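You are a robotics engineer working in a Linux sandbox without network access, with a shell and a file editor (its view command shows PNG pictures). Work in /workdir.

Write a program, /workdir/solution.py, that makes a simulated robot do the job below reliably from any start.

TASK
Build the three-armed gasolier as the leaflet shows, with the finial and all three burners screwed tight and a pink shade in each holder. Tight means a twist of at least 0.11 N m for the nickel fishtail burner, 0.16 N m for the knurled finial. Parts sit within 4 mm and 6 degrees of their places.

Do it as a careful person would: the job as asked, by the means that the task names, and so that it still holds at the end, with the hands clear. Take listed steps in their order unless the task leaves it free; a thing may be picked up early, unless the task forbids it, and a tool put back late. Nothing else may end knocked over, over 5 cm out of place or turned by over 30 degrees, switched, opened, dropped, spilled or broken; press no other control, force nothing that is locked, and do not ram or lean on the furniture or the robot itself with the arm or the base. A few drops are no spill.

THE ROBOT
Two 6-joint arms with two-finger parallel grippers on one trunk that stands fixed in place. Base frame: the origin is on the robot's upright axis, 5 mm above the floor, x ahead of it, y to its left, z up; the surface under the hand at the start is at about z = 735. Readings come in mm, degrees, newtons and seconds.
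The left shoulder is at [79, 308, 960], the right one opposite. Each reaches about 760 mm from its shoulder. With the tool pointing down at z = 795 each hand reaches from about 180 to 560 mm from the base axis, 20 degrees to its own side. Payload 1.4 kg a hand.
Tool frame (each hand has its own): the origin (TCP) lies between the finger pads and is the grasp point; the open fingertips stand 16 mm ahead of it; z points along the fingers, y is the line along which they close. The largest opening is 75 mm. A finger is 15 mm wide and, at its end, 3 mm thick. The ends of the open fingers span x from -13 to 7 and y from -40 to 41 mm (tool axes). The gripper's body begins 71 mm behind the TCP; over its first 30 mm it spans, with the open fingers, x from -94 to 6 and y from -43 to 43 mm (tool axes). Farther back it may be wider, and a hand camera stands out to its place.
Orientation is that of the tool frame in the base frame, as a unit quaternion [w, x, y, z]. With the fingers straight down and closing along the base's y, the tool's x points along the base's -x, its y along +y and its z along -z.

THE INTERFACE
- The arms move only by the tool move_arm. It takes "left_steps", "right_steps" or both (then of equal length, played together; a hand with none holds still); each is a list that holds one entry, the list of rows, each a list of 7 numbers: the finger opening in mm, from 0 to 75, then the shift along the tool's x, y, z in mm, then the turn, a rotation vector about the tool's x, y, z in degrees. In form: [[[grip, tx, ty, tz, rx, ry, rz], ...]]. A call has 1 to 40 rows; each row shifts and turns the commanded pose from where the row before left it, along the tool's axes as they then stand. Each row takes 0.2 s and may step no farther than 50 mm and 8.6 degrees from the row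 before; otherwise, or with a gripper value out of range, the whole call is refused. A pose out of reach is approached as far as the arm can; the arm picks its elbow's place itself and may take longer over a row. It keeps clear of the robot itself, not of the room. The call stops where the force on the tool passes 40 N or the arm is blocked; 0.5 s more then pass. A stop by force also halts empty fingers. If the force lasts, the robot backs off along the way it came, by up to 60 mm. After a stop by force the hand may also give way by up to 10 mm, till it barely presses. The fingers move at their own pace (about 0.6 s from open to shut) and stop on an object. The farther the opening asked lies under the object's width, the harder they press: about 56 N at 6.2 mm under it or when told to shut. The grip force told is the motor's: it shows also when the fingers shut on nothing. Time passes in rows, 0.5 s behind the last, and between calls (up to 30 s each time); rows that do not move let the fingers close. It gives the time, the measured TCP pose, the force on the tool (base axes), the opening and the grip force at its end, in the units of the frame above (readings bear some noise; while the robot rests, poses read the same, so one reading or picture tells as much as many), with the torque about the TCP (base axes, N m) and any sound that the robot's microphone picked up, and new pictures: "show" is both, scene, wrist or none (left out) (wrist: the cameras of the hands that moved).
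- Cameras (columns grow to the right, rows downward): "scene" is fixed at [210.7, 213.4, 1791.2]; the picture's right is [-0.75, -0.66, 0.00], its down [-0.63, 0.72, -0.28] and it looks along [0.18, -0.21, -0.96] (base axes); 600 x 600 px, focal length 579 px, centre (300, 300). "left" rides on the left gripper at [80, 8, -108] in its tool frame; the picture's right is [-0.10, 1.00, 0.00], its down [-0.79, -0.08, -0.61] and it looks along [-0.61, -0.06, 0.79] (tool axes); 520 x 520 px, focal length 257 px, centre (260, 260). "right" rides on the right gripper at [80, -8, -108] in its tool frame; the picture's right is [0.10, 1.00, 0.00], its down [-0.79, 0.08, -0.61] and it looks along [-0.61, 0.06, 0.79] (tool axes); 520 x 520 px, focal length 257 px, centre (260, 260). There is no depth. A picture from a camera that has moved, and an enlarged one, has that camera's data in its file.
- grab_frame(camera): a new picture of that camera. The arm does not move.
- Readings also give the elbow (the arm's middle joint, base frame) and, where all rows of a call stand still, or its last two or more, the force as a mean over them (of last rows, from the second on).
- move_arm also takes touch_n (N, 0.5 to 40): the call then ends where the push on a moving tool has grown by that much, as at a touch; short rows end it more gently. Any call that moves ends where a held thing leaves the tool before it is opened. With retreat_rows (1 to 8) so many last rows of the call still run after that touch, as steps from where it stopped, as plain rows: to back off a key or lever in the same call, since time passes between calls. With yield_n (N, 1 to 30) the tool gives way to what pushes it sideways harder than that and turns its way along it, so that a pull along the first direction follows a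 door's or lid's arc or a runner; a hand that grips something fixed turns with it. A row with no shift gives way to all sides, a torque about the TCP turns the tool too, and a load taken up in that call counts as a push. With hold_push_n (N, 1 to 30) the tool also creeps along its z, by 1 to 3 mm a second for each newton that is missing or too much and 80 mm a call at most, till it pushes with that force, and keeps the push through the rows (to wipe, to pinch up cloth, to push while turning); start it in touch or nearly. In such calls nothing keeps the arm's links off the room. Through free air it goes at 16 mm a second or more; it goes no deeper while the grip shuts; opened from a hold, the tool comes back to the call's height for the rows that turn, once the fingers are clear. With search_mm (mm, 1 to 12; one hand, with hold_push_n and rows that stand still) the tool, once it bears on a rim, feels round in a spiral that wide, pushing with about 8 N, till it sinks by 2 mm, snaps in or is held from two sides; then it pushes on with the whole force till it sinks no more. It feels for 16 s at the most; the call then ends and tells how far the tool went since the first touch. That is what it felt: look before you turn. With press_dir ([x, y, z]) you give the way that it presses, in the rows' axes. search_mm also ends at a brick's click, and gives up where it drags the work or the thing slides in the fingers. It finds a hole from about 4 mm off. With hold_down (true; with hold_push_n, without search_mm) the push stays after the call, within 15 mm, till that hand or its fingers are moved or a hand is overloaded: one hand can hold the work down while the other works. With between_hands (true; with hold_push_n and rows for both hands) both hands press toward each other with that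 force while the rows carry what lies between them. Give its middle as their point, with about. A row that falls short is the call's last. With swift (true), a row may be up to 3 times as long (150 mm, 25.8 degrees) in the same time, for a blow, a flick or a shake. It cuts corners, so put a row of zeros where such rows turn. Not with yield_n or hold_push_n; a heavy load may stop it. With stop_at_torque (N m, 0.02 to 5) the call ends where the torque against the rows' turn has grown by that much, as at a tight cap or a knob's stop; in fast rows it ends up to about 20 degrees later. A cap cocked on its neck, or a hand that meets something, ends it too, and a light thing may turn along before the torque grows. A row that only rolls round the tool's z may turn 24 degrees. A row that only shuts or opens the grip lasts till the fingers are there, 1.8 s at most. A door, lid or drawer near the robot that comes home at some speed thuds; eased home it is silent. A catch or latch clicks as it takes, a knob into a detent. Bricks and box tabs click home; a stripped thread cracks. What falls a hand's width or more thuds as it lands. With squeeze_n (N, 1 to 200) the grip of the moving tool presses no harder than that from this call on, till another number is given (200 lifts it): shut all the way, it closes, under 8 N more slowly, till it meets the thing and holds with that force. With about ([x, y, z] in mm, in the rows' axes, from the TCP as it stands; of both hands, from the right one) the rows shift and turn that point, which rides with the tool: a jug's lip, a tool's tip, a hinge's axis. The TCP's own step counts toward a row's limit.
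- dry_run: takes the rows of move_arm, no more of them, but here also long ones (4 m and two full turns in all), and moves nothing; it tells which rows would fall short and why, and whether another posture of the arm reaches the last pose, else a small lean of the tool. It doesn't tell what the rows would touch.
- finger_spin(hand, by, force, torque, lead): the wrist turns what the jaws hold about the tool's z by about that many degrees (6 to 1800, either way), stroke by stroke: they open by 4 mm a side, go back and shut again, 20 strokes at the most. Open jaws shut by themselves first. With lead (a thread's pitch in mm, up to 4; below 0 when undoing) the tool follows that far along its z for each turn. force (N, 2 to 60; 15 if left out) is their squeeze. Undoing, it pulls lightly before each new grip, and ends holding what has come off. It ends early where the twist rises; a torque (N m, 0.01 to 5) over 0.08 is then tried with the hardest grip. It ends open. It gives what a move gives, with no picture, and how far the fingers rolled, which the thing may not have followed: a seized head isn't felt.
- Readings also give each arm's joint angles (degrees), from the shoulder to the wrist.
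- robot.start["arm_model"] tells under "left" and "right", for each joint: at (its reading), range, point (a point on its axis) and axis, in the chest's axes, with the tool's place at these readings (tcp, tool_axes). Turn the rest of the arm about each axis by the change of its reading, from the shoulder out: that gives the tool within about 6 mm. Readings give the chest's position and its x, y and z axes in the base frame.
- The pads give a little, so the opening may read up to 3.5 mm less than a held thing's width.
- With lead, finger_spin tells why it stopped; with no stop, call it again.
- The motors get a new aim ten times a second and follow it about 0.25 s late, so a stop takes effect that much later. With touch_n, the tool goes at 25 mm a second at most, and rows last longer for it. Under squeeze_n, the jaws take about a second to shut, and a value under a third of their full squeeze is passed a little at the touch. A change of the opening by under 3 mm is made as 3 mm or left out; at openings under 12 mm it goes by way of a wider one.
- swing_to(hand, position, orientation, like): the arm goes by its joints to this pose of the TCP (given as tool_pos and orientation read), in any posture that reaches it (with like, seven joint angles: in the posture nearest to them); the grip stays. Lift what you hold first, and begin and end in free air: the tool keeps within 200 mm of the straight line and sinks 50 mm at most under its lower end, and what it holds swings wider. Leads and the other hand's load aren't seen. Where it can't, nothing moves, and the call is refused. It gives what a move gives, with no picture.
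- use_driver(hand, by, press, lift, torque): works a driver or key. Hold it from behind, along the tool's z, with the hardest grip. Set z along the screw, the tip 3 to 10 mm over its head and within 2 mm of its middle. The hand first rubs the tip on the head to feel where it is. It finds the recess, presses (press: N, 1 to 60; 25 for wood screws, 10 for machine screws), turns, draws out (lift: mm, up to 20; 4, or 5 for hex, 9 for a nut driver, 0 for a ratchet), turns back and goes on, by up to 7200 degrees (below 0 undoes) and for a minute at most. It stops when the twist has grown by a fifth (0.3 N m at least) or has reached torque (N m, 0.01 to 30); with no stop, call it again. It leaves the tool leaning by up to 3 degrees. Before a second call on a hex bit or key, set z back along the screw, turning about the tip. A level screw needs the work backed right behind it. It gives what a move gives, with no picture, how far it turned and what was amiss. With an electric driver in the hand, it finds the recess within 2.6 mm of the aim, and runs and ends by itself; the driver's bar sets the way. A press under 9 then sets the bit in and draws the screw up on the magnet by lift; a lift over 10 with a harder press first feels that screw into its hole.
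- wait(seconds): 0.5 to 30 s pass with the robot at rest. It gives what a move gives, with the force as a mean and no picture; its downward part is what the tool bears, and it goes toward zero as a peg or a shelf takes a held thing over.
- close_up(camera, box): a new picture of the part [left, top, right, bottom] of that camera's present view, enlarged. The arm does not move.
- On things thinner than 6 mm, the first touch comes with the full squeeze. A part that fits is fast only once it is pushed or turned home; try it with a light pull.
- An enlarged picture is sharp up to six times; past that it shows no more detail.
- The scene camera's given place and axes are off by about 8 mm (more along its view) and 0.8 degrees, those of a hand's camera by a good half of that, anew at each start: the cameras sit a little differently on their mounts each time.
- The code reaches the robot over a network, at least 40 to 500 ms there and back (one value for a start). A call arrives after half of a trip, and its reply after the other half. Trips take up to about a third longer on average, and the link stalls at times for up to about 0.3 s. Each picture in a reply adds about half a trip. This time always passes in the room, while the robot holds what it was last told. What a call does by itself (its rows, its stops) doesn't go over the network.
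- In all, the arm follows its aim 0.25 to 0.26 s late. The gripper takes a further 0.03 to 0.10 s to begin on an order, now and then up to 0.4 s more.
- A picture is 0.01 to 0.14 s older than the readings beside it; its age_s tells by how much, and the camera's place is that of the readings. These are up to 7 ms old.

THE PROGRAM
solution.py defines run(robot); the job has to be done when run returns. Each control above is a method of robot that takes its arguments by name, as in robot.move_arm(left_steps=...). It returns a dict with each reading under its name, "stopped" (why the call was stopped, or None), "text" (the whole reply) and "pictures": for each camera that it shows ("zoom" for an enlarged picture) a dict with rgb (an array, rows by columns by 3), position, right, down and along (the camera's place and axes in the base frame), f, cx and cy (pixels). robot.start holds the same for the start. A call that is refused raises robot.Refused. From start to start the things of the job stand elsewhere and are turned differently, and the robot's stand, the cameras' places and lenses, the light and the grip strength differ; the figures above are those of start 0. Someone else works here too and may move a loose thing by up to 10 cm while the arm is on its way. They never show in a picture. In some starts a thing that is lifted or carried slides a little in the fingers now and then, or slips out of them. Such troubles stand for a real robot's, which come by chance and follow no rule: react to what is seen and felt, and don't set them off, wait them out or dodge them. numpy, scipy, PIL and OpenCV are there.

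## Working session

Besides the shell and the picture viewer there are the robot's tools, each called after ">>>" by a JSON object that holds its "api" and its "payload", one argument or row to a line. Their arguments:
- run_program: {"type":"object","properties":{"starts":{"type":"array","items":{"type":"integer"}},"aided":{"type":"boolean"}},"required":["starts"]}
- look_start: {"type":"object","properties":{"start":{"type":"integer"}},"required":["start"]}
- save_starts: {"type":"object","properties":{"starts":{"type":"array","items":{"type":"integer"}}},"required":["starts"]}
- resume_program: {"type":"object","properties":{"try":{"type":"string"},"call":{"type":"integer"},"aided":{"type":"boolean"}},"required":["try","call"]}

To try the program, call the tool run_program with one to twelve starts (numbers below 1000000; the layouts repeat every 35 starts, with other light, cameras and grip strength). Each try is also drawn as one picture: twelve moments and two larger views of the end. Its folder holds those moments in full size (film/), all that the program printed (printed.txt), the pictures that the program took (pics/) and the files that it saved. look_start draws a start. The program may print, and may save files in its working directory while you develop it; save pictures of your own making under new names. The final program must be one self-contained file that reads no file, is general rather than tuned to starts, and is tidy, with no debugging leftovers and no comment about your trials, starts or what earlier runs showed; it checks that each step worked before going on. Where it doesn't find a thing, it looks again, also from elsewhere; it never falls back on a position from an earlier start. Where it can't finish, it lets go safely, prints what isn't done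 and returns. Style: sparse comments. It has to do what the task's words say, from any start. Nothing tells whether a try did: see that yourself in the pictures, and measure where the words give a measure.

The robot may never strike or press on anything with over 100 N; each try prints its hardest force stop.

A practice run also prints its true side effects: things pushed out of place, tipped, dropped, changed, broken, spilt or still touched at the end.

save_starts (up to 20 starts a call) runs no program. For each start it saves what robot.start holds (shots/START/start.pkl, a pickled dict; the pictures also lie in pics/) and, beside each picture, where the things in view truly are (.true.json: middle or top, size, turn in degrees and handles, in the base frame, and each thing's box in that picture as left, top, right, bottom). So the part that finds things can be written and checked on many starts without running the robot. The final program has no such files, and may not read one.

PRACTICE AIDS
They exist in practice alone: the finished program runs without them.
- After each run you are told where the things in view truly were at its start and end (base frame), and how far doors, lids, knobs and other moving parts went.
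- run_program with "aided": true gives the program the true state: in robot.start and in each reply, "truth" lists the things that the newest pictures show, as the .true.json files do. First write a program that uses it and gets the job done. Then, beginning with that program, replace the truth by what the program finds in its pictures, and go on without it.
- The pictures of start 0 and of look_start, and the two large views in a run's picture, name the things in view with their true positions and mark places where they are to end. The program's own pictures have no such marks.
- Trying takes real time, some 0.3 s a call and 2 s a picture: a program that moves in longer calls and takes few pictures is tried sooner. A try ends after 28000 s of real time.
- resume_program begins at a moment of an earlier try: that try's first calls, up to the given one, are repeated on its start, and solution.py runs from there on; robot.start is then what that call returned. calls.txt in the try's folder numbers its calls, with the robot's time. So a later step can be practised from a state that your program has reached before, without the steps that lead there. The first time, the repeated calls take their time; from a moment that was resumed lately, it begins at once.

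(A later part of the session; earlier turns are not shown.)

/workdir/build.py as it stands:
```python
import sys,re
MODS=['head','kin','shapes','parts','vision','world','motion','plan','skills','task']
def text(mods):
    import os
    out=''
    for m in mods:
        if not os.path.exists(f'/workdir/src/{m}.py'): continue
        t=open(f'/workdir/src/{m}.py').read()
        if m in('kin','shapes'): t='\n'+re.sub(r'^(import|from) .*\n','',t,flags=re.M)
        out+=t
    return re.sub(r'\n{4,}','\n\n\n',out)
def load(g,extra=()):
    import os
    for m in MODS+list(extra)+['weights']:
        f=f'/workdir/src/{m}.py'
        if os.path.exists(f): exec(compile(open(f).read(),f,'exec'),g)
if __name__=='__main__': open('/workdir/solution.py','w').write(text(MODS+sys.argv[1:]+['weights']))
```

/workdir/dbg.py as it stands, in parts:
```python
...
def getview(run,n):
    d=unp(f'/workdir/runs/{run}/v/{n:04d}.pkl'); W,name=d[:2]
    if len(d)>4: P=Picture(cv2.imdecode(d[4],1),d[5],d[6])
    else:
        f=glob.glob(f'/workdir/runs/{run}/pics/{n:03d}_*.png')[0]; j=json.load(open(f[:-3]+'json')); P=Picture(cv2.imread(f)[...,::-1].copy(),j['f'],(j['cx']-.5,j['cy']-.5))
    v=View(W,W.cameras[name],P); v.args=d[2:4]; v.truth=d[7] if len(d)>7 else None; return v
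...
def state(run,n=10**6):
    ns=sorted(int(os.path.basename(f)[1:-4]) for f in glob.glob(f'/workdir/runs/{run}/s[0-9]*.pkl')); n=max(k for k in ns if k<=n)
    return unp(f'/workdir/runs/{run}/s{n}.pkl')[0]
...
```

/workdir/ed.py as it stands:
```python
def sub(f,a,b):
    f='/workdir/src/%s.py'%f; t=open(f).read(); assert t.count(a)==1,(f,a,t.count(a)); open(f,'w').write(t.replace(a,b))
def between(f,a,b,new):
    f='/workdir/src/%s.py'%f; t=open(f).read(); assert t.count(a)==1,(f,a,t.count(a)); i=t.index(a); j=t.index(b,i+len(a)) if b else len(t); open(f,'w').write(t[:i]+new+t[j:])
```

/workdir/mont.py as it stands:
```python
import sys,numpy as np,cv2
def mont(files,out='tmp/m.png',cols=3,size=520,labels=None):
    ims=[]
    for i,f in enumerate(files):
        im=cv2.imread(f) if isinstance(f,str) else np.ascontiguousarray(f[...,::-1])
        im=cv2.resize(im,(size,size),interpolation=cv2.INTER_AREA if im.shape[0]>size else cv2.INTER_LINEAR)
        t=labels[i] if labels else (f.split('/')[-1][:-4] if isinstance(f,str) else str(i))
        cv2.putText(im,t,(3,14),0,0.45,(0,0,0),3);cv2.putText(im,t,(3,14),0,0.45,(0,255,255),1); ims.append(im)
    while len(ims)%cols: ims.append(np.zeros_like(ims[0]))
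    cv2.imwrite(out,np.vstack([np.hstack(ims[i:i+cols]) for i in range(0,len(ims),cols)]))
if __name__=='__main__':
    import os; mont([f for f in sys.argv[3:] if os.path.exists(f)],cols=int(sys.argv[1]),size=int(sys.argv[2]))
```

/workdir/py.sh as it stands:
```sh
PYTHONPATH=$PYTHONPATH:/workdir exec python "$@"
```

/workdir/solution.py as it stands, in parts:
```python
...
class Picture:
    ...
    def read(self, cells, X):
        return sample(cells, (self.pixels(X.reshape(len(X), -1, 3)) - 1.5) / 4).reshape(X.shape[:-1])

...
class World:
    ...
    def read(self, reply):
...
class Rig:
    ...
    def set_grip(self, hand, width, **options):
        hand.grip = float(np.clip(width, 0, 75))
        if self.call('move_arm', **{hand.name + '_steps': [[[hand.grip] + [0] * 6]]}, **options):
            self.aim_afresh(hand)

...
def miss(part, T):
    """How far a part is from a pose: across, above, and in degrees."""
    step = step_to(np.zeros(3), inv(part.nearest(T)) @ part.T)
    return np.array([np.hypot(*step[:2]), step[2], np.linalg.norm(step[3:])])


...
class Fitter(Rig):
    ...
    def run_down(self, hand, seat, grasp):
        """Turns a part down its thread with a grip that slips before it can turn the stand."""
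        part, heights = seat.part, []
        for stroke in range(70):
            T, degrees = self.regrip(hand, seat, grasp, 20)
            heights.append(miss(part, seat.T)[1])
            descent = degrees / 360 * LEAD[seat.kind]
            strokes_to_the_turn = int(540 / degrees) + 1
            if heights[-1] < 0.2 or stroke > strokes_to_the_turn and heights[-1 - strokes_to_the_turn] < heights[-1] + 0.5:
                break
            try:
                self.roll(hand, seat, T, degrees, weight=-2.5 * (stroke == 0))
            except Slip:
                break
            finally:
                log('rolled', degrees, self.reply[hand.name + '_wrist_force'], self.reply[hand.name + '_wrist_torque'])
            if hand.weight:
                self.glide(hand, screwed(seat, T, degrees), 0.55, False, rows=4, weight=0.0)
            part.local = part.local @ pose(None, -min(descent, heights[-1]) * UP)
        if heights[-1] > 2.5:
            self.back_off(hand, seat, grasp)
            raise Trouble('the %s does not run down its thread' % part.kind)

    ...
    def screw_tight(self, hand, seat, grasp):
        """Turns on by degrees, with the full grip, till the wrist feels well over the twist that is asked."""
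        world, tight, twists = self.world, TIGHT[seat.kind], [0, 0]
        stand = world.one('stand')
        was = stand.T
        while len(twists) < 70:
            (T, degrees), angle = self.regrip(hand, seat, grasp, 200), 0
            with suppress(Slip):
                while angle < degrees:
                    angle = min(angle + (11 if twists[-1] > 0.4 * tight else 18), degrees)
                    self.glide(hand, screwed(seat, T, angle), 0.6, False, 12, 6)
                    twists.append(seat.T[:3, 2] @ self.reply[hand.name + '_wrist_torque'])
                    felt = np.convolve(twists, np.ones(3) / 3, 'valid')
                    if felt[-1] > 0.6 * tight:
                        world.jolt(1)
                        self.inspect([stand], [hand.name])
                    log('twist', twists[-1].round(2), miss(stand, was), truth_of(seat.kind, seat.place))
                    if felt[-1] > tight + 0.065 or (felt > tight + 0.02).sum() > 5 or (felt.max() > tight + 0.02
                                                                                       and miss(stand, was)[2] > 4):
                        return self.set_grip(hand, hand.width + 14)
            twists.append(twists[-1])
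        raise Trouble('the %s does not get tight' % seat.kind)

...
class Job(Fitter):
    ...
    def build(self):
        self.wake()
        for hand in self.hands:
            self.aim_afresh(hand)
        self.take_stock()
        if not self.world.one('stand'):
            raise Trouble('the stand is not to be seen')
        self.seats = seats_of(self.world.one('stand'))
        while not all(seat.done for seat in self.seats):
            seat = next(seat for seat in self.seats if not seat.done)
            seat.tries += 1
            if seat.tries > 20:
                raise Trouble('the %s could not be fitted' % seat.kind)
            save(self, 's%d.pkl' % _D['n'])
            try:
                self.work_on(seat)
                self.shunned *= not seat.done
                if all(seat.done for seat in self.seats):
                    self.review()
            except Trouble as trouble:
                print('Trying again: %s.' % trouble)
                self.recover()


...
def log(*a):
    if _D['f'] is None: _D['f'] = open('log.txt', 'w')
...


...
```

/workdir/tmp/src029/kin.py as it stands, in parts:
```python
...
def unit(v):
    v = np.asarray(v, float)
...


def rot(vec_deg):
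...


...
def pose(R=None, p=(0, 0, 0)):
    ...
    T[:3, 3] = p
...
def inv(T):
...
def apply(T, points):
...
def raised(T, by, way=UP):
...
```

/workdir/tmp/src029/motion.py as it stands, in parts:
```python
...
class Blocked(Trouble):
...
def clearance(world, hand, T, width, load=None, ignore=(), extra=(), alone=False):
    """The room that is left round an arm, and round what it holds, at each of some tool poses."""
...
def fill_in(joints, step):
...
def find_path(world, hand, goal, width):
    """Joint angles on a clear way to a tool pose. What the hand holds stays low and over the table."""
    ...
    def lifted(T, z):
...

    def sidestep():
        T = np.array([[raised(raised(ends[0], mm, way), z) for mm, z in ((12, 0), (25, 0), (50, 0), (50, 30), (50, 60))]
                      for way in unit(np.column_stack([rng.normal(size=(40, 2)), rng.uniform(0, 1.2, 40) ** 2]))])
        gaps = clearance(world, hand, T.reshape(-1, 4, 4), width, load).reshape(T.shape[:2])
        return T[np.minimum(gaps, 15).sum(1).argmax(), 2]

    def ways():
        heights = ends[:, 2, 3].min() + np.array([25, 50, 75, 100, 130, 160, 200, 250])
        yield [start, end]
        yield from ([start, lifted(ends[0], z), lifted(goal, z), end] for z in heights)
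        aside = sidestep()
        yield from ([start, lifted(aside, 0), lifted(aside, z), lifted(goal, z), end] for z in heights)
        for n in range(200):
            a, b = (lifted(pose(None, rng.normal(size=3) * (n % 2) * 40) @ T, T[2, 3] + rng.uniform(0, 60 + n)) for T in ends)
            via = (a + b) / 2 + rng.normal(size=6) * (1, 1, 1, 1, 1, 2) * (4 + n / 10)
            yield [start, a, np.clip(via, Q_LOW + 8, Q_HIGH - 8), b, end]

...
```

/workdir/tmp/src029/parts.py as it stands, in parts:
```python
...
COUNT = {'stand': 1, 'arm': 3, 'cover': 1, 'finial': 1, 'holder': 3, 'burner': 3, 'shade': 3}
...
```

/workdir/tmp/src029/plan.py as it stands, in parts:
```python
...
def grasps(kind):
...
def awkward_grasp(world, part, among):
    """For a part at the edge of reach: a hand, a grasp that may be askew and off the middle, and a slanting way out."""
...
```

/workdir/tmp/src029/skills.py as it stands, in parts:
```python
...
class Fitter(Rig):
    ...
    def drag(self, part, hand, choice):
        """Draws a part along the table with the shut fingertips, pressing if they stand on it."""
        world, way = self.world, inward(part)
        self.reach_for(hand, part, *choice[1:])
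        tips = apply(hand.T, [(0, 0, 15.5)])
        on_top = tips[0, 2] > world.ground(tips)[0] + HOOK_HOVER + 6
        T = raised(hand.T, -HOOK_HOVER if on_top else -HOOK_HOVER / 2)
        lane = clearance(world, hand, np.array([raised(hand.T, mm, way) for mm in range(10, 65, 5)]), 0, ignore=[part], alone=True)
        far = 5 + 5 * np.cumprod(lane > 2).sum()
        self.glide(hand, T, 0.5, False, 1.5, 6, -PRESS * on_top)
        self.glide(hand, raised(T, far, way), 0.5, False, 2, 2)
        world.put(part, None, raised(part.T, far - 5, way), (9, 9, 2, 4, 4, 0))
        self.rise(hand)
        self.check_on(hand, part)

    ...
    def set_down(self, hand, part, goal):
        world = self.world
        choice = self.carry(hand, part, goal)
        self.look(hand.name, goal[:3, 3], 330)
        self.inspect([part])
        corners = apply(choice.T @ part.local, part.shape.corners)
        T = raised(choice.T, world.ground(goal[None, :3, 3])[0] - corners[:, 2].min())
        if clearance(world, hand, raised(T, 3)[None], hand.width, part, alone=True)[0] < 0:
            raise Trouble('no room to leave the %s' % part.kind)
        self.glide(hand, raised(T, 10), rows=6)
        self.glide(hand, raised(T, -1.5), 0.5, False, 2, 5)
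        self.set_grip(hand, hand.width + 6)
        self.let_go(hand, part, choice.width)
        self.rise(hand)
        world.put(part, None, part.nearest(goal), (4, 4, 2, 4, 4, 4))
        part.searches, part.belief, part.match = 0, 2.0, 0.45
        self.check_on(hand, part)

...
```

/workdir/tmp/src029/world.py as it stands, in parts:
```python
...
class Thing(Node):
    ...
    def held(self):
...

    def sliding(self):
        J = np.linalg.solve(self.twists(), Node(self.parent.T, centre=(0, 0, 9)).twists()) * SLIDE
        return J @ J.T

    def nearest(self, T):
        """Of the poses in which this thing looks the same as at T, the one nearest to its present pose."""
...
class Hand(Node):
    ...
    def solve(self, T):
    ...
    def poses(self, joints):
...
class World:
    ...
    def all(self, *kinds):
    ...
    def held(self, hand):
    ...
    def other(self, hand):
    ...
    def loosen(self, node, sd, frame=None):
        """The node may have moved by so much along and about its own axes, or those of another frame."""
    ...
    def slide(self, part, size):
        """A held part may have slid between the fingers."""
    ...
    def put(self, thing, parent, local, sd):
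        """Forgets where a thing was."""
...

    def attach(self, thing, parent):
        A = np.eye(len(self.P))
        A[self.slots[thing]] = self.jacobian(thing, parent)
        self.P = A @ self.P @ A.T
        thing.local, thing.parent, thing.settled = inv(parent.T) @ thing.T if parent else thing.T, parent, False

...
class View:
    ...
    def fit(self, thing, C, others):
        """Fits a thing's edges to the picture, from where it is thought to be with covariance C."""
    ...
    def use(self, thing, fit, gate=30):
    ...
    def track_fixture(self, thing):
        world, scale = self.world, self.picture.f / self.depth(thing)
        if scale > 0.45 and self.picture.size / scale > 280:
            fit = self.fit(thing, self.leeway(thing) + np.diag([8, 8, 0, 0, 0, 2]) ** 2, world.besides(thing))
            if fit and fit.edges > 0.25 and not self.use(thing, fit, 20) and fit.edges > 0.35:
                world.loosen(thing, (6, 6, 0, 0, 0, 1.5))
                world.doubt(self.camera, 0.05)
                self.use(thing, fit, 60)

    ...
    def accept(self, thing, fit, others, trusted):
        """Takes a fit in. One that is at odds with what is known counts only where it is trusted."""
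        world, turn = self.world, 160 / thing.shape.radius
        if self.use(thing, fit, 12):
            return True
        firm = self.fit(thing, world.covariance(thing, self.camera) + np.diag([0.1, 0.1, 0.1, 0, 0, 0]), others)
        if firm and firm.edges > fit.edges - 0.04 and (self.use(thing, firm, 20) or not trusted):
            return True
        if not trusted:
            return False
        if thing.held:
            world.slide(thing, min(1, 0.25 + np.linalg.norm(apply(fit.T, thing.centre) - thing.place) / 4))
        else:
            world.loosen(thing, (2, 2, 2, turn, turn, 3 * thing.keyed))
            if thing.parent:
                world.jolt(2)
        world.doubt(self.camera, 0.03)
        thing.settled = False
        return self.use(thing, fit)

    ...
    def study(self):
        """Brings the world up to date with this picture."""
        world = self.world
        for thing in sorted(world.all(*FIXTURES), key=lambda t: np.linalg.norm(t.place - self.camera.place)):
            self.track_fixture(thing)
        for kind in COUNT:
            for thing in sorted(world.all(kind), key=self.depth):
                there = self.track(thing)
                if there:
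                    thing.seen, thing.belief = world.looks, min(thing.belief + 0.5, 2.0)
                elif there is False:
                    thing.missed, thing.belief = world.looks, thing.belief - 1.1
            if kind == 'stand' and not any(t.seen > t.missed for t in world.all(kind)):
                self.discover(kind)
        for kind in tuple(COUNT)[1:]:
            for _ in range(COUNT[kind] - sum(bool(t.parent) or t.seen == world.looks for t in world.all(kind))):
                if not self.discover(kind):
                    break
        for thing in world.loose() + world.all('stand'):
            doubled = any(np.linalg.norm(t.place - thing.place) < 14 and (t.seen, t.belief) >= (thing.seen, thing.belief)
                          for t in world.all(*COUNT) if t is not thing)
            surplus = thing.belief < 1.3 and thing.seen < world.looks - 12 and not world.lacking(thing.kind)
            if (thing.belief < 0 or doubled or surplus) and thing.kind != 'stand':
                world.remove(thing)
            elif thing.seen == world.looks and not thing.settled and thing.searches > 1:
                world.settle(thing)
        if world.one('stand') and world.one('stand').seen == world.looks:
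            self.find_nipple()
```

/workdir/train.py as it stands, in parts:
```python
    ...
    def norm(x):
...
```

```bash
cd /workdir && cat > tmp/b.py <<'EOF'
from ed import *
sub('world','''    def attach(self, thing, parent):
''','''    def leave(self, thing, hand, T, sd):
        """A hand has left a thing at about this pose."""
        self.put(thing, hand, inv(hand.T) @ T, sd)
        self.attach(thing, None)

    def attach(self, thing, parent):
''')
sub('skills','world.put(part, None, raised(part.T, far - 5, way)','world.leave(part, hand, raised(part.T, far - 5, way)')
sub('skills','world.put(part, None, part.nearest(goal)','world.leave(part, hand, part.nearest(goal)')
sub('world','''        if thing.held:
            world.slide(thing, min(1, 0.25 + np.linalg.norm(apply(fit.T, thing.centre) - thing.place) / 4))
        else:
            world.loosen(thing, (2, 2, 2, turn, turn, 3 * thing.keyed))
''','''        off = np.linalg.norm(apply(fit.T, thing.centre) - thing.place)
        if thing.held:
            world.slide(thing, min(1, 0.25 + off / 4))
        else:
            world.loosen(thing, [2 if thing.parent else np.clip(off / 2, 2, 10)] * 3 + [turn, turn, 3 * thing.keyed])
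''')
sub('world','''            if fit and fit.edges > 0.25 and not self.use(thing, fit, 20) and fit.edges > 0.35:
''','''            telling = world.looks < 30 or unit(self.camera.place - thing.place)[2] > 0.35
            if fit and fit.edges > 0.25 and not self.use(thing, fit, 20) and fit.edges > 0.35 and telling:
''')
sub('world','''            doubled = any(np.linalg.norm(t.place - thing.place) < 14 and (t.seen, t.belief) >= (thing.seen, thing.belief)
                          for t in world.all(*COUNT) if t is not thing)
''','''            doubled = any(t.ousts(thing) for t in world.all(*COUNT) if t is not thing)
''')
sub('world','''    def sliding(self):
''','''    def ousts(self, other):
        """Whether two things claim one place, and this one has the better claim."""
        apart = np.linalg.norm(self.place - other.place)
        if self.kind == other.kind and not self.parent and 14 <= apart < self.shape.high[1]:
            return (self.seen, self.match) >= (other.seen, other.match)
        return apart < 14 and (self.seen, self.belief) >= (other.seen, other.belief)

    def sliding(self):
''')
sub('motion','''    def sidestep():
        T = np.array([[raised(raised(ends[0], mm, way), z) for''','''    def sidestep(T):
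        T = np.array([[raised(raised(T, mm, way), z) for''')
sub('motion','''        aside = sidestep()
        yield from ([start, lifted(aside, 0), lifted(aside, z), lifted(goal, z), end] for z in heights)
''','''        a, b = map(sidestep, ends)
        for a, b in (a, goal), (ends[0], b), (a, b):
            yield from ([start, lifted(a, 0), lifted(a, z), lifted(b, z), lifted(b, 0), end] for z in heights[1::2])
''')
EOF
sh py.sh tmp/b.py; cat > tmp/a.py <<'EOF'
from dbg import *
import dbg
dbg.log=lambda *a:None
for n,hn,goal in ((109,'left',(318.6,218.1,910.5)),(176,'right',(363.3,-252.8,838.3))):
    v=getview('028_start227',n); W=v.world; h=W.hands[hn]; load=W.held(h)
    G=pose(rot([0,0,40 if n==109 else -50])@h.T[:3,:3],goal); t=time.time()
    way=find_path(W,h,G,h.width); print(len(way),time.time()-t, clearance(W,h,h.poses(fill_in(way,3)),h.width,load).round())
for n in (449,495):
    g=state('029_start268',n); W=g.world; p=min(W.all('holder'),key=lambda t:np.linalg.norm(t.place-(205,265,749)))
    h,gr,c=awkward_grasp(W,p,grasps('holder')); G=raised(c.T,40,c.way); print(h.T[:3,3],G[:3,3],h.joints,h.solve(G))
    print([clearance(W,h,raised(G,z)[None],c.width).round() for z in (0,20,40,60,100)])
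    try: way=find_path(W,h,G,c.width); print(len(way), clearance(W,h,h.poses(fill_in(way,3)),c.width).round())
    except Blocked: print('blocked')
EOF
sh py.sh tmp/a.py; cat bench2.py | head -40
```

```text
6 0.09874510765075684 [-8. -8. -4.  8.  4.  6. 19. 20. 26. 30. 35. 38. 40. 40. 40. 40. 40. 40. 40. 40. 40. 40. 40.]
6 0.3014945983886719 [ 9.  9.  6.  6.  6.  7.  9. 19. 26. 24. 22. 33. 28. 32. 38. 32. 37. 32. 37. 40. 40. 40. 40. 40. 40. 40. 40. 40. 40. 40. 40. 40. 40. 40. 40. 40. 40. 40. 40. 40. 40. 40. 40. 40. 31. 22. 17. 17.]
[328.34 201.06 918.02] [214.44 297.93 795.4 ] [ 10.54  11.7  107.66  62.12  89.57  59.41] (array([-17.47,  29.29, 129.19,  47.72,  80.49,  20.03]), np.float64(40.43468151683213))
[array([4.]), array([-0.]), array([-5.]), array([4.]), array([8.])]
blocked
[389.12 369.6  831.84] [220.   274.56 799.84] [-19.6   27.87 106.52  46.75  90.73  70.34] (array([-18.69,  25.52, 134.16,  44.13,  74.12,  34.27]), np.float64(37.0435640441859))
[array([6.]), array([0.]), array([-1.]), array([6.]), array([11.])]
6 [-0. -0. 20. 40. 40. 40. 40. 40. 24. 23. 34. 19. 22. 23. 22. 15. 12.  6.  6.  6.]
"""bench2.py STEP RUN.. : search from scratch for loose parts in hand-camera views, against the truth"""
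from dbg import *
import lay,collections
tilt=lambda T:np.degrees(np.arccos(np.clip(T[2,2],-1,1)))
C=collections.defaultdict(lambda:np.zeros(4))
for run in sys.argv[2:]:
    ns=sorted(int(os.path.basename(f)[:4]) for f in glob.glob(f'runs/{run}/v/*.pkl'))
    for n in ns[::int(sys.argv[1])]:
        v=getview(run,n); W=v.world
        for t in W.loose():
            others=W.besides(t); scale=v.picture.f/v.depth(t); way=unit(t.place-v.camera.place)
            if scale<1 or way[2]>-.2 or v.share(t,others)[0]<.6: continue
            u=min((u for u in v.truth if lay.kind_of(u)==t.kind),key=lambda u:np.linalg.norm(t.place-u['centre']),default=None)
            if not u or np.linalg.norm(t.place-u['centre'])>25: continue
            t0=time.process_time(); m,r=v.search(t.kind,way,others,12); t0=time.process_time()-t0
            ok=r.T is not None and abs(tilt(r.T)-u['tilt'])<8
            C[t.kind,u['tilt']>30]+=(1,ok,r.T is None,t0)
            if r.T is None: f=v.fit(t,v.leeway(t),others) or NO_FIT; print(run,n,t.kind,u["tilt"],"NOFIT sc%.1f e%.2f s%.2f"%(scale,f.edges,f.share),f.T is not None and W.supported(t.kind,f.T),t.place.round())
            if not ok and r.edges>.3: print(run,n,t.kind,u['tilt'],'%.0f e%.2f sc%.1f'%(tilt(r.T),r.edges,scale))
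for k,c in sorted(C.items()): print(k,c[:3],'%.2fs'%(c[3]/c[0]))
```

```bash
cd /workdir && cat src/kin.py src/parts.py src/vision.py; head -c 400 src/weights.py; tail -c 200 src/weights.py; grep -n "log(\|save(\|truth_of\|_D\b" src/{kin,shapes,parts,vision,world,motion,plan,skills,task}.py | cut -c1-90
```

```text
import numpy as np
from scipy.spatial.transform import Rotation

HANDS = ('left', 'right')
SIDE = {'left': 1.0, 'right': -1.0}
UP = np.array([0.0, 0.0, 1.0])
Q_LOW = np.array([-148.0, -88.0, 2.0, -88.0, 2.0, -118.0])
Q_HIGH = np.array([148.0, 118.0, 175.0, 88.0, 178.0, 118.0])
UPPER_ARM, FOREARM, WRIST_LINK, FOREARM_BEND = 264.0, 252.25, 74.0, 13.76
WRIST_IN_TOOL = np.array([-44.0, 0.0, -166.3])


def unit(v):
    v = np.asarray(v, float)
    return v / (np.linalg.norm(v, axis=-1, keepdims=True) + 1e-12)


def rot(vec_deg):
    return Rotation.from_rotvec(np.radians(vec_deg)).as_matrix()


def rotvec(R):
    return np.degrees(Rotation.from_matrix(R).as_rotvec())


def pose(R=None, p=(0, 0, 0)):
    T = np.eye(4)
    if R is not None:
        T[:3, :3] = R
    T[:3, 3] = p
    return T


def inv(T):
    return pose(T[:3, :3].T, -T[:3, :3].T @ T[:3, 3])


def apply(T, points):
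    points = np.asarray(points, float)
    if T.ndim == 2:
        return points @ T[:3, :3].T + T[:3, 3]
    return points @ T[:, :3, :3].transpose(0, 2, 1) + T[:, None, :3, 3]


def raised(T, by, way=UP):
    return pose(None, by * way) @ T


def spins(step):
    return np.array([pose(rot([0, 0, a])) for a in range(0, 360, step)])


def wrap(a):
    return (a + 180.0) % 360.0 - 180.0


def tool_rotation(heading, pitch=0.0, lean=0.0):
    """Fingers down, body toward heading; pitch swings the fingertips toward heading."""
    return rot([0, 0, heading]) @ rot([lean, 0, 0]) @ rot([0, -pitch, 0]) @ np.diag([-1.0, 1.0, -1.0])


def arm_frames(hand, q):
    """Joint points, joint axes and the tool's pose, for one set of joint angles or many."""
    s = SIDE[hand]
    q = np.moveaxis(np.radians(q), -1, 0)[..., None]
    out = np.cos(q[0]) * [1, 0, 0] - s * np.sin(q[0]) * [0, 1, 0]
    side = out[..., [1, 0, 2]] * [-1, 1, 0]
    link = lambda angle: out * np.sin(angle) + UP * np.cos(angle)
    base = [60.0, 300.0 * s, 960.0] + 0 * out
    shoulder = base + 20.0 * out
    elbow = shoulder + UPPER_ARM * link(q[1])
    knuckle = elbow + FOREARM * link(q[1] + q[2] - np.radians(FOREARM_BEND))
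    down, ahead = link(q[1] + q[2] + q[3]), link(q[1] + q[2] + q[3] - np.pi / 2)
    wrist = knuckle + WRIST_LINK * down
    b, c = s * (q[4] - np.pi / 2), -s * q[5]
    z, y = down * np.cos(b) + side * np.sin(b), side * np.cos(b) - down * np.sin(b)
    T = np.zeros(out.shape[:-1] + (4, 4))
    T[..., :3, :3] = np.stack([y * np.sin(c) - ahead * np.cos(c), y * np.cos(c) + ahead * np.sin(c), z], -1)
    T[..., :3, 3], T[..., 3, 3] = wrist - T[..., :3, :3] @ WRIST_IN_TOOL, 1.0
    points = np.stack([base, shoulder, elbow, knuckle, wrist, wrist], -2)
    return points, np.stack([0 * out - s * UP, side, side, side, s * ahead, -s * z], -2), T


def joints_for(hand, T, error=0.0):
    """Joint angles (elbow up) for one tool pose or many, and the degrees left to the nearest limit."""
    s = SIDE[hand]
    R, deg = T[..., :3, :3], np.degrees
    w = T[..., :3, 3] + R @ WRIST_IN_TOOL - [60.0, 300.0 * s, 960.0]
    a = np.arctan2(w[..., 1], w[..., 0])
    ca, sa = np.cos(a), np.sin(a)
    outward = R[..., 0, :] * ca[..., None] + R[..., 1, :] * sa[..., None]
    across = R[..., 1, 2] * ca - R[..., 0, 2] * sa
    pitch = np.arctan2(outward[..., 2], R[..., 2, 2]) % (2 * np.pi)
    ahead = R[..., 2, :] * np.sin(pitch)[..., None] - outward * np.cos(pitch)[..., None]
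    roll = np.arctan2(ahead[..., 1], -ahead[..., 0])
    radius = np.hypot(w[..., 0], w[..., 1])
    r = radius - 20.0 - WRIST_LINK * np.sin(pitch)
    h = w[..., 2] - WRIST_LINK * np.cos(pitch)
    cos_bend = (r * r + h * h - UPPER_ARM ** 2 - FOREARM ** 2) / (2 * UPPER_ARM * FOREARM)
    bend = np.arccos(np.clip(cos_bend, -1, 1))
    q1 = deg(np.arctan2(r, h) - np.arctan2(FOREARM * np.sin(bend), UPPER_ARM + FOREARM * np.cos(bend)))
    q2 = deg(bend) + FOREARM_BEND
    q = np.stack([-s * deg(a), q1, q2, wrap(deg(pitch) - q1 - q2),
                  90 + s * deg(np.arcsin(np.clip(across, -1, 1))), -s * deg(roll)], -1)
    margin = np.minimum(q - error - Q_LOW, Q_HIGH - q + error).min(-1)
    margin = np.minimum(margin, np.where(cos_bend < 1, (deg(bend) - 12) / 2, -6 - 100 * (cos_bend - 1)))
    return q, np.minimum(margin, (radius - 60) / 5)


# ---- The parts and the gripper, in mm. Each part has its origin at the middle of its underside.

SOCKET_OUT, SOCKET_FLOOR, SOCKET_TOP, ROD_TOP = 20.0, 67.1, 91.1, 133.6
STUD_OUT, STUD_FLOOR, STUD_TOP, BLOCK_TOP = 84.65, 42.2, 55.1, 38.7
HOLDER_FLOOR, COVER_TOP, BOARD_TOP, BOARDS_APART = 3.05, 14.9, 9.0, 571.0
SOCKETS = [pose(rot([0, 0, a])) @ pose(None, (SOCKET_OUT, 0, SOCKET_FLOOR)) for a in (0, 120, 240)]
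COUNT = {'stand': 1, 'arm': 3, 'cover': 1, 'finial': 1, 'holder': 3, 'burner': 3, 'shade': 3}


def stand_solids():
    solids = [Lathe([0, 0, 62.2, 0, 62, 4.7, 51.1, 12.3, 30, 15, 30.1, 17.8, 16, 22, 11, 25, 15, 30.6, 16.8, 37.5,
                     15.2, 44.6, 10.5, 50.9, 23.5, 59, 31.8, 60.9, 31.9, 67, 12.3, 67, 12.5, 91, 2.75, 91.1,
                     2.7, 132.2, 1.7, ROD_TOP, 0, ROD_TOP], spacing=1.5)]
    depth = SOCKET_TOP - SOCKET_FLOOR
    for T in SOCKETS:
        solids += [Hull(slab((9.5, 9.5, 0), (9.5, 9.5, depth), T=T), 1.5),
                   Hull(slab((6.3, 6.3, depth), (5.2, 5.2, depth - 1.4), T=T), 1.5, hollow=True),
                   Hull(slab((5.2, 5.2, 0), (5.2, 5.2, depth - 1.4), T=T), 1.5, hollow=True)]
    return solids


def board_solids():
    return [Hull(slab((145, 135, 0), (145, 135, BOARD_TOP - 0.4)), 8),
            Hull(slab((140.2, 130.2, 1), (140.2, 130.2, BOARD_TOP)), 8)]


RACK_SOCKETS = Shape([Hull(slab((12.1, 12.1, 8), (12.1, 12.1, 27.2), T=pose(None, (x, 50, 0))), 2.5)
                      for x in (-95, -25, 45)])
SHAPES = {
    'stand': Shape(stand_solids()),
    'nipple': Shape([Hull(slab((18, 5, 4), (18, 5, 15), T=pose(None, (64, 0, 0))), np.inf)]),
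    'arm': Shape([
        Lathe([0, 29.5, 5.2, 30, 9, 35.9, 10.75, 38, 11.05, STUD_FLOOR, 3.85, 42.5, 3.9, 52.6, 2.95, STUD_TOP,
               0, STUD_TOP], STUD_OUT),
        Hull(slab((7.27, 7.27, 24), (7.27, 7.27, BLOCK_TOP))),
        Hull(slab((4.2, 4.2, 0), (4.97, 4.97, 0.7), (4.97, 4.97, 25))),
        Tube([7, 31.4, 28, 31.55, 33.1, 30.05, 37.1, 26.55, 46.6, 12.55, 50.5, 9.3, 55.6, 7.75, 72.8, 7.9,
              78.8, 9.6, 83.3, 14.25, 84.8, 19.85, 84.8, 30], 4.35)]),
    'cover': Shape([Lathe([3.2, 0, 28.9, 0, 29, 8.15, 22.6, 12.3, 10.4, 14.3, 3.15, COVER_TOP])]),
    'finial': Shape([Lathe([0, 10, 3.1, 10, 3.2, 1.15, 4.3, 0, 8.95, 0, 12, 3, 12, 13.05, 5.85, 16.05, 7.95, 21,
                            5.85, 27.2, 1.45, 34, 0, 34], spacing=1.0)]),
    'holder': Shape([Lathe([5.15, 0, 22, 0, 24.25, 2.6, 25.55, 15.15, 22.8, 15.25, 21.65, 13.4, 21.7, HOLDER_FLOOR,
                            4.15, HOLDER_FLOOR])]),
    'burner': Shape([Lathe([0, 10, 4.15, 10, 4.25, 1.15, 5.3, 0, 8.55, 0, 9.2, 11.8, 9.9, 16.3, 9.85, 24.8, 9.65, 27,
                            4.5, 29.2, 4.05, 35.2, 2.65, 37.05, 0, 37.05], spacing=1.0)]),
    'shade': Shape([Lathe([18.6, 0, 19.8, 0, 20.95, 0.9, 21.1, 14.4, 24.95, 20.4, 28.45, 31.9, 28.5, 44.4, 26.15, 55.5,
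                           26.4, 63.8, 29.05, 68.2, 26.45, 68.2, 24.2, 62.4, 23.55, 54.7, 25.7, 43, 25.7, 32,
                           22.5, 20.5, 18.6, 13.9])]),
    'board': Shape(board_solids()),
    'rack': Shape(board_solids() + RACK_SOCKETS.solids),
    'leaflet': Shape([Hull([(x + d, y, z) for x, z in ((0, 0), (148, 265)) for y in (-210, 210) for d in (0, 3)], 8),
                      Hull([(x, y, z) for x, z in ((3, 0), (193, 0), (120, 205)) for y in (-170, 170)], np.inf)]),
}

# Sections of a finger: z, then its span in x, then its span in y from the gripping face.
FINGER_SECTIONS = [(15.5, -5.5, 5.8, 0.05, 2.9), (-9.6, -28, 6.2, 0.6, 7), (-26, -48, 6.9, 1.2, 12.7),
                   (-41, -69, 7.4, 1, 18.8), (-46, -94, 7.4, 1, 20.7), (-60, -94, 7.4, 1, 24)]


def finger_shape(side):
    rings = [[(x, side * y, s[0]) for x in s[1:3] for y in s[3:]] for s in FINGER_SECTIONS]
    return Shape([Hull(a + b, 1.0 if i < 3 else 6.0) for i, (a, b) in enumerate(zip(rings, rings[1:]))])


def camera_mount(hand):
    s = SIDE[hand]
    return pose(rot([0, 0, 5.7 * s]) @ rot([0, -37.6, 0]) @ rot([0, 0, 90]), (80, 8 * s, -108))


def palm_shape(hand):
    y = 8 * SIDE[hand]
    return Shape([Hull(slab((51, 44, -56), (51, 44, -77), T=pose(None, (-44, 0, 0))), 6),
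                  Lathe([0, -197, 30, -197, 30, -75, 0, -75], -44, 6),
                  Hull(slab((11, 14, -75), (11, 14, -104), T=pose(None, (-84, 0, 0))), 6),
                  Hull(slab((11, 11, -21), (11, 11, 1), T=camera_mount(hand)), 6),
                  Hull([(x, y * (x > 0) + a, b - 117) for x in (-16, 80) for a in (-4, 4) for b in (-4, 4)], 6)])


FINGERS = {side: finger_shape(side) for side in (1, -1)}
PALMS = {hand: palm_shape(hand) for hand in HANDS}


def crate(x, y, z):
    return Shape([Hull([(a, b, c) for a in x for b in y for c in z], np.inf)])


PLATE = crate((-137, 163), (-440, 440), (800, 859))
TRUNK = [crate((-150, 180), (-457, 457), (788, 874)), crate((-75, 15), (-45, 45), (859, 1800))] + [
    crate((0, 128), (232 * s, 368 * s), (859, 990)) for s in (1, -1)]
# What else stands on the table, and the wall, counted from midway between the two boards.
TABLE_EDGE = -190.0
FURNITURE = [crate((-900, 900), (-700, -622), (0, 900)), crate((98, 265), (430, 600), (0, 25)),
             crate((108, 255), (442, 590), (0, 230)), crate((312, 480), (418, 600), (0, 260)),
             crate((310, 480), (-590, -420), (0, 30)), crate((345, 440), (-590, -455), (0, 330))]


@lru_cache(None)
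def gripper_balls(hand):
    """Balls that cover a gripper with some room to spare: centre, radius, and the finger that each rides on."""
    balls, sections = [], np.array(FINGER_SECTIONS)[::-1].T
    for z in (14, 10, 4.5, -2, -9.6, -18, -28, -40, -54):
        back, front, inner, outer = (np.interp(z, sections[0], row) for row in sections[1:])
        r = (outer - inner) / 2
        balls += [(x, s * (inner + r), z, r + 0.03 * (14 - z), s) for s in (1, -1)
                  for x in np.linspace(back + 0.8 * r, front - 0.8 * r, 3 if z > 0 else 5)]
    balls += [(x, y, -67, 17, 0) for x in (-83, -57, -31, -5) for y in (-32, 0, 32)]
    balls += [(-44, 0, z, 36, 0) for z in (-100, -135, -170, -185)] + [(-82, 0, -92, 21, 0)]
    balls += [(x, 0.1 * x * SIDE[hand], -117, 12, 0) for x in (5, 25, 45, 65)]
    return np.array(balls + [(*apply(camera_mount(hand), (0, 0, -10)), 23, 0)])


def link_balls(hand, points, axes):
    """Centres and radii of balls that cover an arm, from its joint points and axes."""
    _, shoulder, elbow, knuckle, wrist, _ = np.moveaxis(points, -2, 0)
    ahead = SIDE[hand] * axes[..., 4, :]
    balls = [(shoulder + (elbow - shoulder) * t, 48) for t in np.linspace(0, 1, 7)]
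    balls += [(elbow + (knuckle - elbow) * t + np.cross(axes[..., 1, :], unit(knuckle - elbow)) * 48 * (1 - t), 42)
              for t in np.linspace(0.1, 1, 7)]
    balls += [(wrist + 68 * ahead, 43), ((wrist + knuckle) / 2 + 35 * ahead, 38)]
    return np.stack([b[0] for b in balls], -2), np.array([b[1] for b in balls], float)


# ---- Pictures. A small convolutional net tells which pixels show which part; edges then give its pose.

CLASSES = ('none', 'stand', 'arm', 'holder', 'cover', 'burner', 'finial', 'shade', 'board', 'leaflet')
NET_SCALE = 1.3  # pixels to the mm at which the net sees best


@lru_cache(None)
def net_layers():
    raw, layers = lzma.decompress(base64.b85decode(''.join(NET_WEIGHTS.split()))), []
    while raw:
        rows, columns, step = struct.unpack_from('<HHf', raw)
        bias = np.frombuffer(raw, '<f2', columns, 8).astype('f4')
        weights = np.frombuffer(raw, 'i1', rows * columns, 8 + 2 * columns).reshape(rows, columns)
        layers.append((weights.astype('f4') * step, bias))
        raw = raw[8 + (rows + 2) * columns:]
    return layers


def run_net(rgb):
    """For every 4 x 4 pixels: the share of each class, then how far up and how far out on its part it lies."""
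    layers = iter(net_layers())

    def convolve(x):
        weights, bias = next(layers)
        x = sliding_window_view(np.pad(x, ((1, 1), (1, 1), (0, 0))), (3, 3, x.shape[2]))
        return np.maximum(x.reshape(-1, len(weights)) @ weights + bias, 0).reshape(*x.shape[:2], -1)

    def quarters(x):
        return [x[i::2, j::2] for i in (0, 1) for j in (0, 1)]

    def normed(x):
        return x / np.sqrt((x * x).mean(-1, keepdims=True) + 0.1)

    size, levels = len(rgb), []
    x = (cv2.log(np.pad(rgb, ((0, -size % 32), (0, -size % 32), (0, 0))).astype('f4') + 20) - 4.5) * 1.7
    x = convolve(np.dstack(quarters(x)))
    for depth in (2, 2, 2, 1):
        x = normed(np.max(quarters(x), 0))
        for _ in range(depth):
            x = convolve(x)
        levels.append(x)
    for level in levels[2::-1]:
        x = convolve(normed(level + cv2.resize(x, None, fx=2, fy=2)))
    weights, bias = next(layers)
    x = x[:size // 4, :size // 4] @ weights + bias
    return np.dstack([softmax(x[..., :-2], -1), x[..., -2:]])


def part_coordinates(kind, x):
    shape = SHAPES[kind]
    width = SHAPES['nipple' if kind == 'stand' else kind].high[0]
    out = (x[..., 0] - shape.low[0]) / (width - shape.low[0]) if kind == 'arm' else np.hypot(*x.T[:2]).T / width
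    return 2 * np.stack([x[..., 2] / shape.high[2], out], -1) - 1


def turning(a, b):
    """The least rotation that takes direction a to direction b."""
    axis = np.cross(a, b) + [1e-9, 0, 0]
    return rot(unit(axis * 1e6) * np.degrees(np.arctan2(np.linalg.norm(axis), np.dot(a, b))))


def sample(image, pixels):
    pixels = pixels.astype('f4')
    return cv2.remap(image, pixels[..., 0], pixels[..., 1], cv2.INTER_LINEAR, borderMode=cv2.BORDER_REPLICATE)


class Picture:
    def __init__(self, rgb, f, centre):
        self.rgb, self.f, self.centre, self.size = rgb, f, np.asarray(centre, float), len(rgb)
        self.levels, self.blurs = {}, {}

    def pixels(self, X):
        return X[..., :2] / np.maximum(X[..., 2:], 1) * self.f + self.centre

    def shows(self, X):
        return (X[..., 2] > 20) & (np.abs(self.pixels(X) - self.size / 2).max(-1) < self.size * 0.49)

    def rays(self, pixels):
        return unit(np.insert(pixels - self.centre, 2, self.f, -1))

    def at(self, f):
        """This picture, resized to about that focal length."""
        size = int(self.size * 1.5 ** np.clip(np.round(np.log(f / self.f) / np.log(1.5)), -5, 1))
        if size != self.size and size not in self.levels:
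            k = size / self.size
            rgb = cv2.resize(self.rgb, (size, size), interpolation=cv2.INTER_AREA if k < 1 else cv2.INTER_LINEAR)
            self.levels[size] = Picture(rgb, self.f * k, (self.centre + 0.5) * k - 0.5)
        return self.levels.get(size, self)

    @cached_property
    def cells(self):
        return np.ascontiguousarray(run_net(self.rgb).transpose(2, 0, 1))

    def mask(self, kind):
        return self.cells[CLASSES.index(kind.replace('rack', 'board'))]

    def read(self, cells, X):
        return sample(cells, (self.pixels(X.reshape(len(X), -1, 3)) - 1.5) / 4).reshape(X.shape[:-1])

    @cached_property
    def logs(self):
        return cv2.log(cv2.GaussianBlur(self.rgb.astype('f4'), (0, 0), 0.9) + 30)

    @cached_property
    def grain(self):
        """The direction of the edge at each pixel, as the cosine and sine of twice its angle."""
        gx, gy = cv2.Sobel(self.logs, -1, 1, 0), cv2.Sobel(self.logs, -1, 0, 1)
        xx, yy, xy = (cv2.transform(a, np.ones((1, 3))) for a in (gx * gx, gy * gy, gx * gy))
        return np.dstack([xx - yy, 2 * xy]) / (xx + yy + 0.15)[..., None]

    def agreement(self, pixels, normals, blur):
        if blur not in self.blurs:
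            self.blurs[blur] = cv2.GaussianBlur(self.grain, (0, 0), blur)
        g, (x, y) = sample(self.blurs[blur], pixels), normals.T
        return g[..., 0] * (x * x - y * y) + g[..., 1] * 2 * x * y

    def project_edges(self, M, edges):
        """Pixels and outward normals of a thing's edges, and how a shift in its own frame moves them."""
        X, R = apply(M, edges[:, :3]), M[:3, :3]
        u = self.pixels(X)
        n = unit(self.pixels(X + 0.01 * edges[:, 3:6] @ R.T) - u)[:, ::-1] * [1, -1]
        n[((self.pixels(X + 0.01 * edges[:, 6:9] @ R.T) - u) * n).sum(1) < 0] *= -1
        return u, n, np.column_stack([n, -(n * X[:, :2]).sum(1) / X[:, 2]]) * (self.f / X[:, 2:]) @ R

    def nearest_edges(self, u, n, reach):
        """How far along each normal the likeliest edge lies, and how surely."""
        d = np.arange(-int(1.5 * reach) - 4, int(1.5 * reach) + 5)
        line = sum(sample(self.logs, (u + a * n[:, ::-1] * [1, -1])[:, None] + d[:, None] * n[:, None])
                   for a in (-2, 0, 2))
        slope = np.linalg.norm(line[:, 2:] - line[:, :-2], axis=2) / 3
        a, b, c = slope[:, :-2], slope[:, 1:-1], slope[:, 2:]
        peak = (b > a) & (b >= c) & (b > 0.03) & (b > 0.4 * cv2.dilate(slope, np.ones((1, 7)))[:, 1:-1])
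        offset = d[2:-2] + np.where(peak, 0.5 * (a - c) / np.minimum(a - 2 * b + c, -1e-9), 0)
        weight = peak * b / (b + 0.1) * np.exp(-1.1 * (offset / reach) ** 2)
        return offset[np.arange(len(u)), weight.argmax(1)], weight.max(1) ** 2 / (weight.sum(1) + 0.1)

    def mask_edges(self, kind, u, n, reach):
        """How far along each normal the mask of that kind ends, and how surely."""
        d = np.linspace(-reach, reach, 60)
        inside = np.cumsum(sample(self.mask(kind), (u[:, None] + d[:, None] * n[:, None] - 1.5) / 4) - 0.5, 1)
        most = inside.max(1)
        return d[inside.argmax(1)] + reach / 60, np.clip(np.minimum(most, most - inside[:, -1]) / 2, 0, 1)


# The weights of the net, layer by layer, in the form that net_layers unpacks.
NET_WEIGHTS = """
{Wp48S^xk9=GL@E0stWa00000Hz$|Y;n7a-{r~_q|NeNk6o6hhc}n=(TUoXK8DI)=&bE_$PhR#EA34mh?E-{ra}SylAt{d$gijIiI+8$K)}>@eCh_l;{zj?r
&q|Frsb&IqG11iQb35^4dUpM{Oz0Kk_Qg)IZ9edcfP;8Jp9e+&EM|gKY649V7lhN-&+XXMaH|P1bp?g7t*tOV2bI&(U{t^_O)>)NIUt|2f)OFT%0glLt%GtC
;V8~MZ?XiFfuS2%p@ojhv*+Ha5~zgvo6tsfg}j+lY$+gY%{`-`0*eFS&yg@&~LZD#5kx8kj4
RI5W)b@iVqwacSYNj3?ESuP<M%BVeat1|54zbKz^xRyeGmq6O&yX;hkpbj(V>C+#|%bXifUriZbR<XL^)l!oua|B2iqPVlYFfRoOHWIfS9TGx@8)M;8YsOhO
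K!2sB4iT)w$p9+({15;DM#v(qE*3ov00Hdw1eneVqLyGavBYQl0ssI200dcD
"""
src/vision.py:37:    x = (cv2.log(np.pad(rgb, ((0, -size % 32), (0, -size % 32), (0, 0))).
src/vision.py:85:        size = int(self.size * 1.5 ** np.clip(np.round(np.log(f / self.f)
src/vision.py:104:        return cv2.log(cv2.GaussianBlur(self.rgb.astype('f4'), (0, 0), 0
src/motion.py:164:            log('HELD BACK', short, [l for l in self.reply['text'].split
src/motion.py:203:                log('SAG', hand.name, 10 * hand.sag)
src/motion.py:209:            log('off', (hand.T - goal)[:3, 3], 10 * (hand.solve(goal)[0]
src/plan.py:160:    log('awkward', [(r.fun, r.x) for r in found.values()])
src/skills.py:170:                log('miss', miss(part, over(0)), '%.2f' % part.match, np
src/skills.py:181:            log('peck', miss(part, over(0)), self.reply[hand.name + '_wr
src/skills.py:185:                log('home', miss(part, seat.T), self.reply[hand.name + '
src/skills.py:207:        log('stroke', miss(part, seat.T), part.seen > before, truth_of(p
src/skills.py:236:                log('rolled', degrees, self.reply[hand.name + '_wrist_fo
src/skills.py:268:                    log('twist', twists[-1].round(2), miss(stand, was), 
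src/skills.py:289:        log('stand', miss(stand, site), self.reply[hand.name + '_wrist_f
src/task.py:141:        log('SEATED', part.kind, miss(part, seat.T), part.seen > before, t
src/task.py:238:            save(self, 's%d.pkl' % _D['n'])
```

```bash
cd /workdir && cat > tmp/b.py <<'EOF'
from ed import *
sub('skills','''            finally:
                log('rolled',''','''            log('rolled',''')
sub('skills','''                    if felt[-1] > tight + 0.065 or (felt > tight + 0.02).sum() > 5 or (felt.max() > tight + 0.02
                                                                                       and miss(stand, was)[2] > 4):
                        return self.set_grip(hand, hand.width + 14)
''','''                    enough = (felt > tight + 0.02).sum()
                    if felt[-1] > tight + 0.065 or enough > 5 or enough and miss(stand, was)[2] > 4:
                        print('The %s is tight at %.2f N m.' % (seat.kind, felt.max()))
                        return self.set_grip(hand, hand.width + 14)
''')
sub('task','''            except Trouble as trouble:
                print('Trying again''','''            except (Trouble, self.robot.Refused, np.linalg.LinAlgError) as trouble:
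                print('Trying again''')
t=open('/workdir/build.py').read()
t=t.replace("if __name__=='__main__': open('/workdir/solution.py','w').write(text(MODS+sys.argv[1:]+['weights']))","""if __name__=='__main__':
    t=text(MODS+sys.argv[1:]+['weights'])
    if not sys.argv[1:]: t=re.sub(r'^ +(log|save)\\(.*\\n','',t,flags=re.M)
    open('/workdir/solution.py','w').write(t)""")
open('/workdir/build.py','w').write(t)
EOF
sh py.sh tmp/b.py; python build.py; python -m py_compile solution.py && wc solution.py; grep -n "truth\|_D\b\| log(\|save(" solution.py | cut -c1-60 | head; awk 'length>125' solution.py | cut -c1-150 | head -20; python -m pyflakes solution.py 2>&1 | head; grep -h "twist" runs/029_*/log.txt | wc -l; for r in runs/029_*; do awk '/screw_tight/{printf "\n%s:", $5} / twist /{printf " %s", $4}' $r/log.txt | sed -E 's/\[[0-9 .]*//; s/ 0\./ /g; s/ -0\./ -/g'; done | cut -c1-150
```

```text
  3349  17305 232904 solution.py
2840:(Rc5tz4RzfH%o#$9s(o`j0Aj-2$b*@<w5x7eQYZxVNhk$bcGXwDn8`i
2901:Pwsvt+sO%*rPw@;fm({?&_+zAd#ac4;G=F=kQ+f!f=P3T+xwS<(~x)_
2954:Bi}EIr0OR_gt<u{gulfJu{ozILO}H4c?v_D%lsU$d_m~1#Qfa|2MeJu
3120:mu<3f8xz1fcQL0Pxqmd=i%>ERm`h#Zm4_D*l5vYyfsIdsp(^p0z2*-q
        solids = [(t.shape, t.T) for t in self.all('nipple', *COUNT) if np.linalg.norm(t.place - corners.mean(0)) > 15 or t.kind != kind]
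        return any(shape.distance(apply(inv(at), corners)).min() < 5 for shape, at in solids + [(RACK_SOCKETS, self.one('rack').T)])
        gap, step = (corners[:, 2] - self.ground(corners)).min(), self.ground(corners, 4).max() - self.ground(corners, -4).min()
                sure *= edges[:, 9] * (edges[:, 2] < (10 if thing.kind == 'rack' else np.inf)) / (4 + (20 * misses / reach) ** 2)
            flat = lying and kind in ROUND and not world.uphill(T[:3, 3], SHAPES[kind].radius).any() and not world.leans(kind, T)
            if rival.edges > np.clip(thing.match - 0.08, 0.25, 0.42) and merit > (alike and self.merit(kind, fit, others) + 0.07):
            a, b = (lifted(pose(None, rng.normal(size=3) * (n % 2) * 40) @ T, T[2, 3] + rng.uniform(0, 60 + n)) for T in ends)
        weights = np.interp(range(len(joints)), (-1, min(4, len(joints) - 1)), (hand.weight, hand.weight if weight is None else weight))
        left = view.unhidden(points, world.all('leaflet', 'stand', 'shade')) & (unit(points - view.camera.place)[:, 2] < (-0.2 if camera == 'scene' el
TIPPING = {'finial': (45, 28, 27), 'burner': (52, 36, 12), 'shade': (60, 45, 8), 'holder': (46, 42, 72), 'cover': (45, 40, 72)}
        return G, centres, widths, costs / 2 + (3, 2, 0, 2) @ x[1:5] ** 2, part.T @ T, unit(np.insert(2.5 * x[6:].T, 2, 1, 1))
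            gap[:, 0] = np.minimum(gap[:, 0], clearance(world, hand, raised(T, mm, inward(part)), 0, ignore=[part], alone=True) - 4)
        return costs + 8 / (np.maximum(gap.min(1), 0) + 1) - ways[:, 2] + (20 - 5 * np.minimum(gap, 0).sum(1)) * (gap.min(1) < 0)
    return hand, Grasp(G, centre, width, own, np.degrees(np.arctan2(G[0, 2], -G[2, 2]))), Choice(own, T, width and width + 10, way)
    lying = min(rest_turns(kind), key=lambda R: np.linalg.norm(R[2] - (part.T if kind == 'arm' else levelled(part.T))[2, :3]))
    on_rod = [Seat(kind, stand, pose(None, z * UP), ROD_TOP - z) for kind, z in (('cover', hub), ('finial', hub + COVER_TOP))]
        for kind, z, depth in (('holder', STUD_FLOOR, STUD_TOP - STUD_FLOOR), ('burner', cup, STUD_TOP - cup), ('shade', cup, 12))
        if clearance(world, hand, np.array([raised(part.T @ local, z, way) for z in (0, 15)]), width, alone=True).min() < -1.5:
        lane = clearance(world, hand, np.array([raised(hand.T, mm, way) for mm in range(10, 65, 5)]), 0, ignore=[part], alone=True)
            step = gains[other] > 0 and self.plan(other, None, [part.place + 120 * spins(15)[:, :3, 0], [part.place, other.place]])
python3.13: No module named pyflakes
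211

finial: 11 21 26 14 11 2 16 26 23 14 24
burner: 03 04 03 02 -03 01 04 09 14 15 1 21 16 17
burner: 07 12 17 21 21
burner: 09 15 17 21
finial: 03 1 08 17 19 26 26
burner: -06 04 08 2 23 44
burner: 28 4
burner: -02 03 02 15 21 25
finial: 16 06 21 23 23 21 28
burner: -01 05 05 01 02 01 11 23 21
burner: 19 24 27
burner: 04 01 06 05 17 16 21
finial: 18 15 2 27 32
burner: 04 03 03 -03 07 04 08 26 39
burner: 08 26 29
burner: 39 18
finial: 15 22 29 31
burner: -02 05 02 -02 01 01 05 01 03 -04 -02 03 05 -02 05 13 13 12 28
burner: -01 -01 03 04 -02 -01 05 -01 03 -03 04 04 04 08 09 23 27
burner: 08 03 18 27 16
finial: 18 22 22 15 2 27 24
burner: 01 02 04 02 02 -02 12 14 16 24
burner: 09 07 14 2 25
burner: 02 03 01 0 05 01 01 12 19 2 16
finial: 15 27 28
burner: -01 -01 -02 -02 01 08 2 36
burner: 13 28 24
burner: 18 2 23
finial: 15 1 27 28
burner: 02 02 04 19 32
burner: 18 36
burner: -01 1 17 18 26
```

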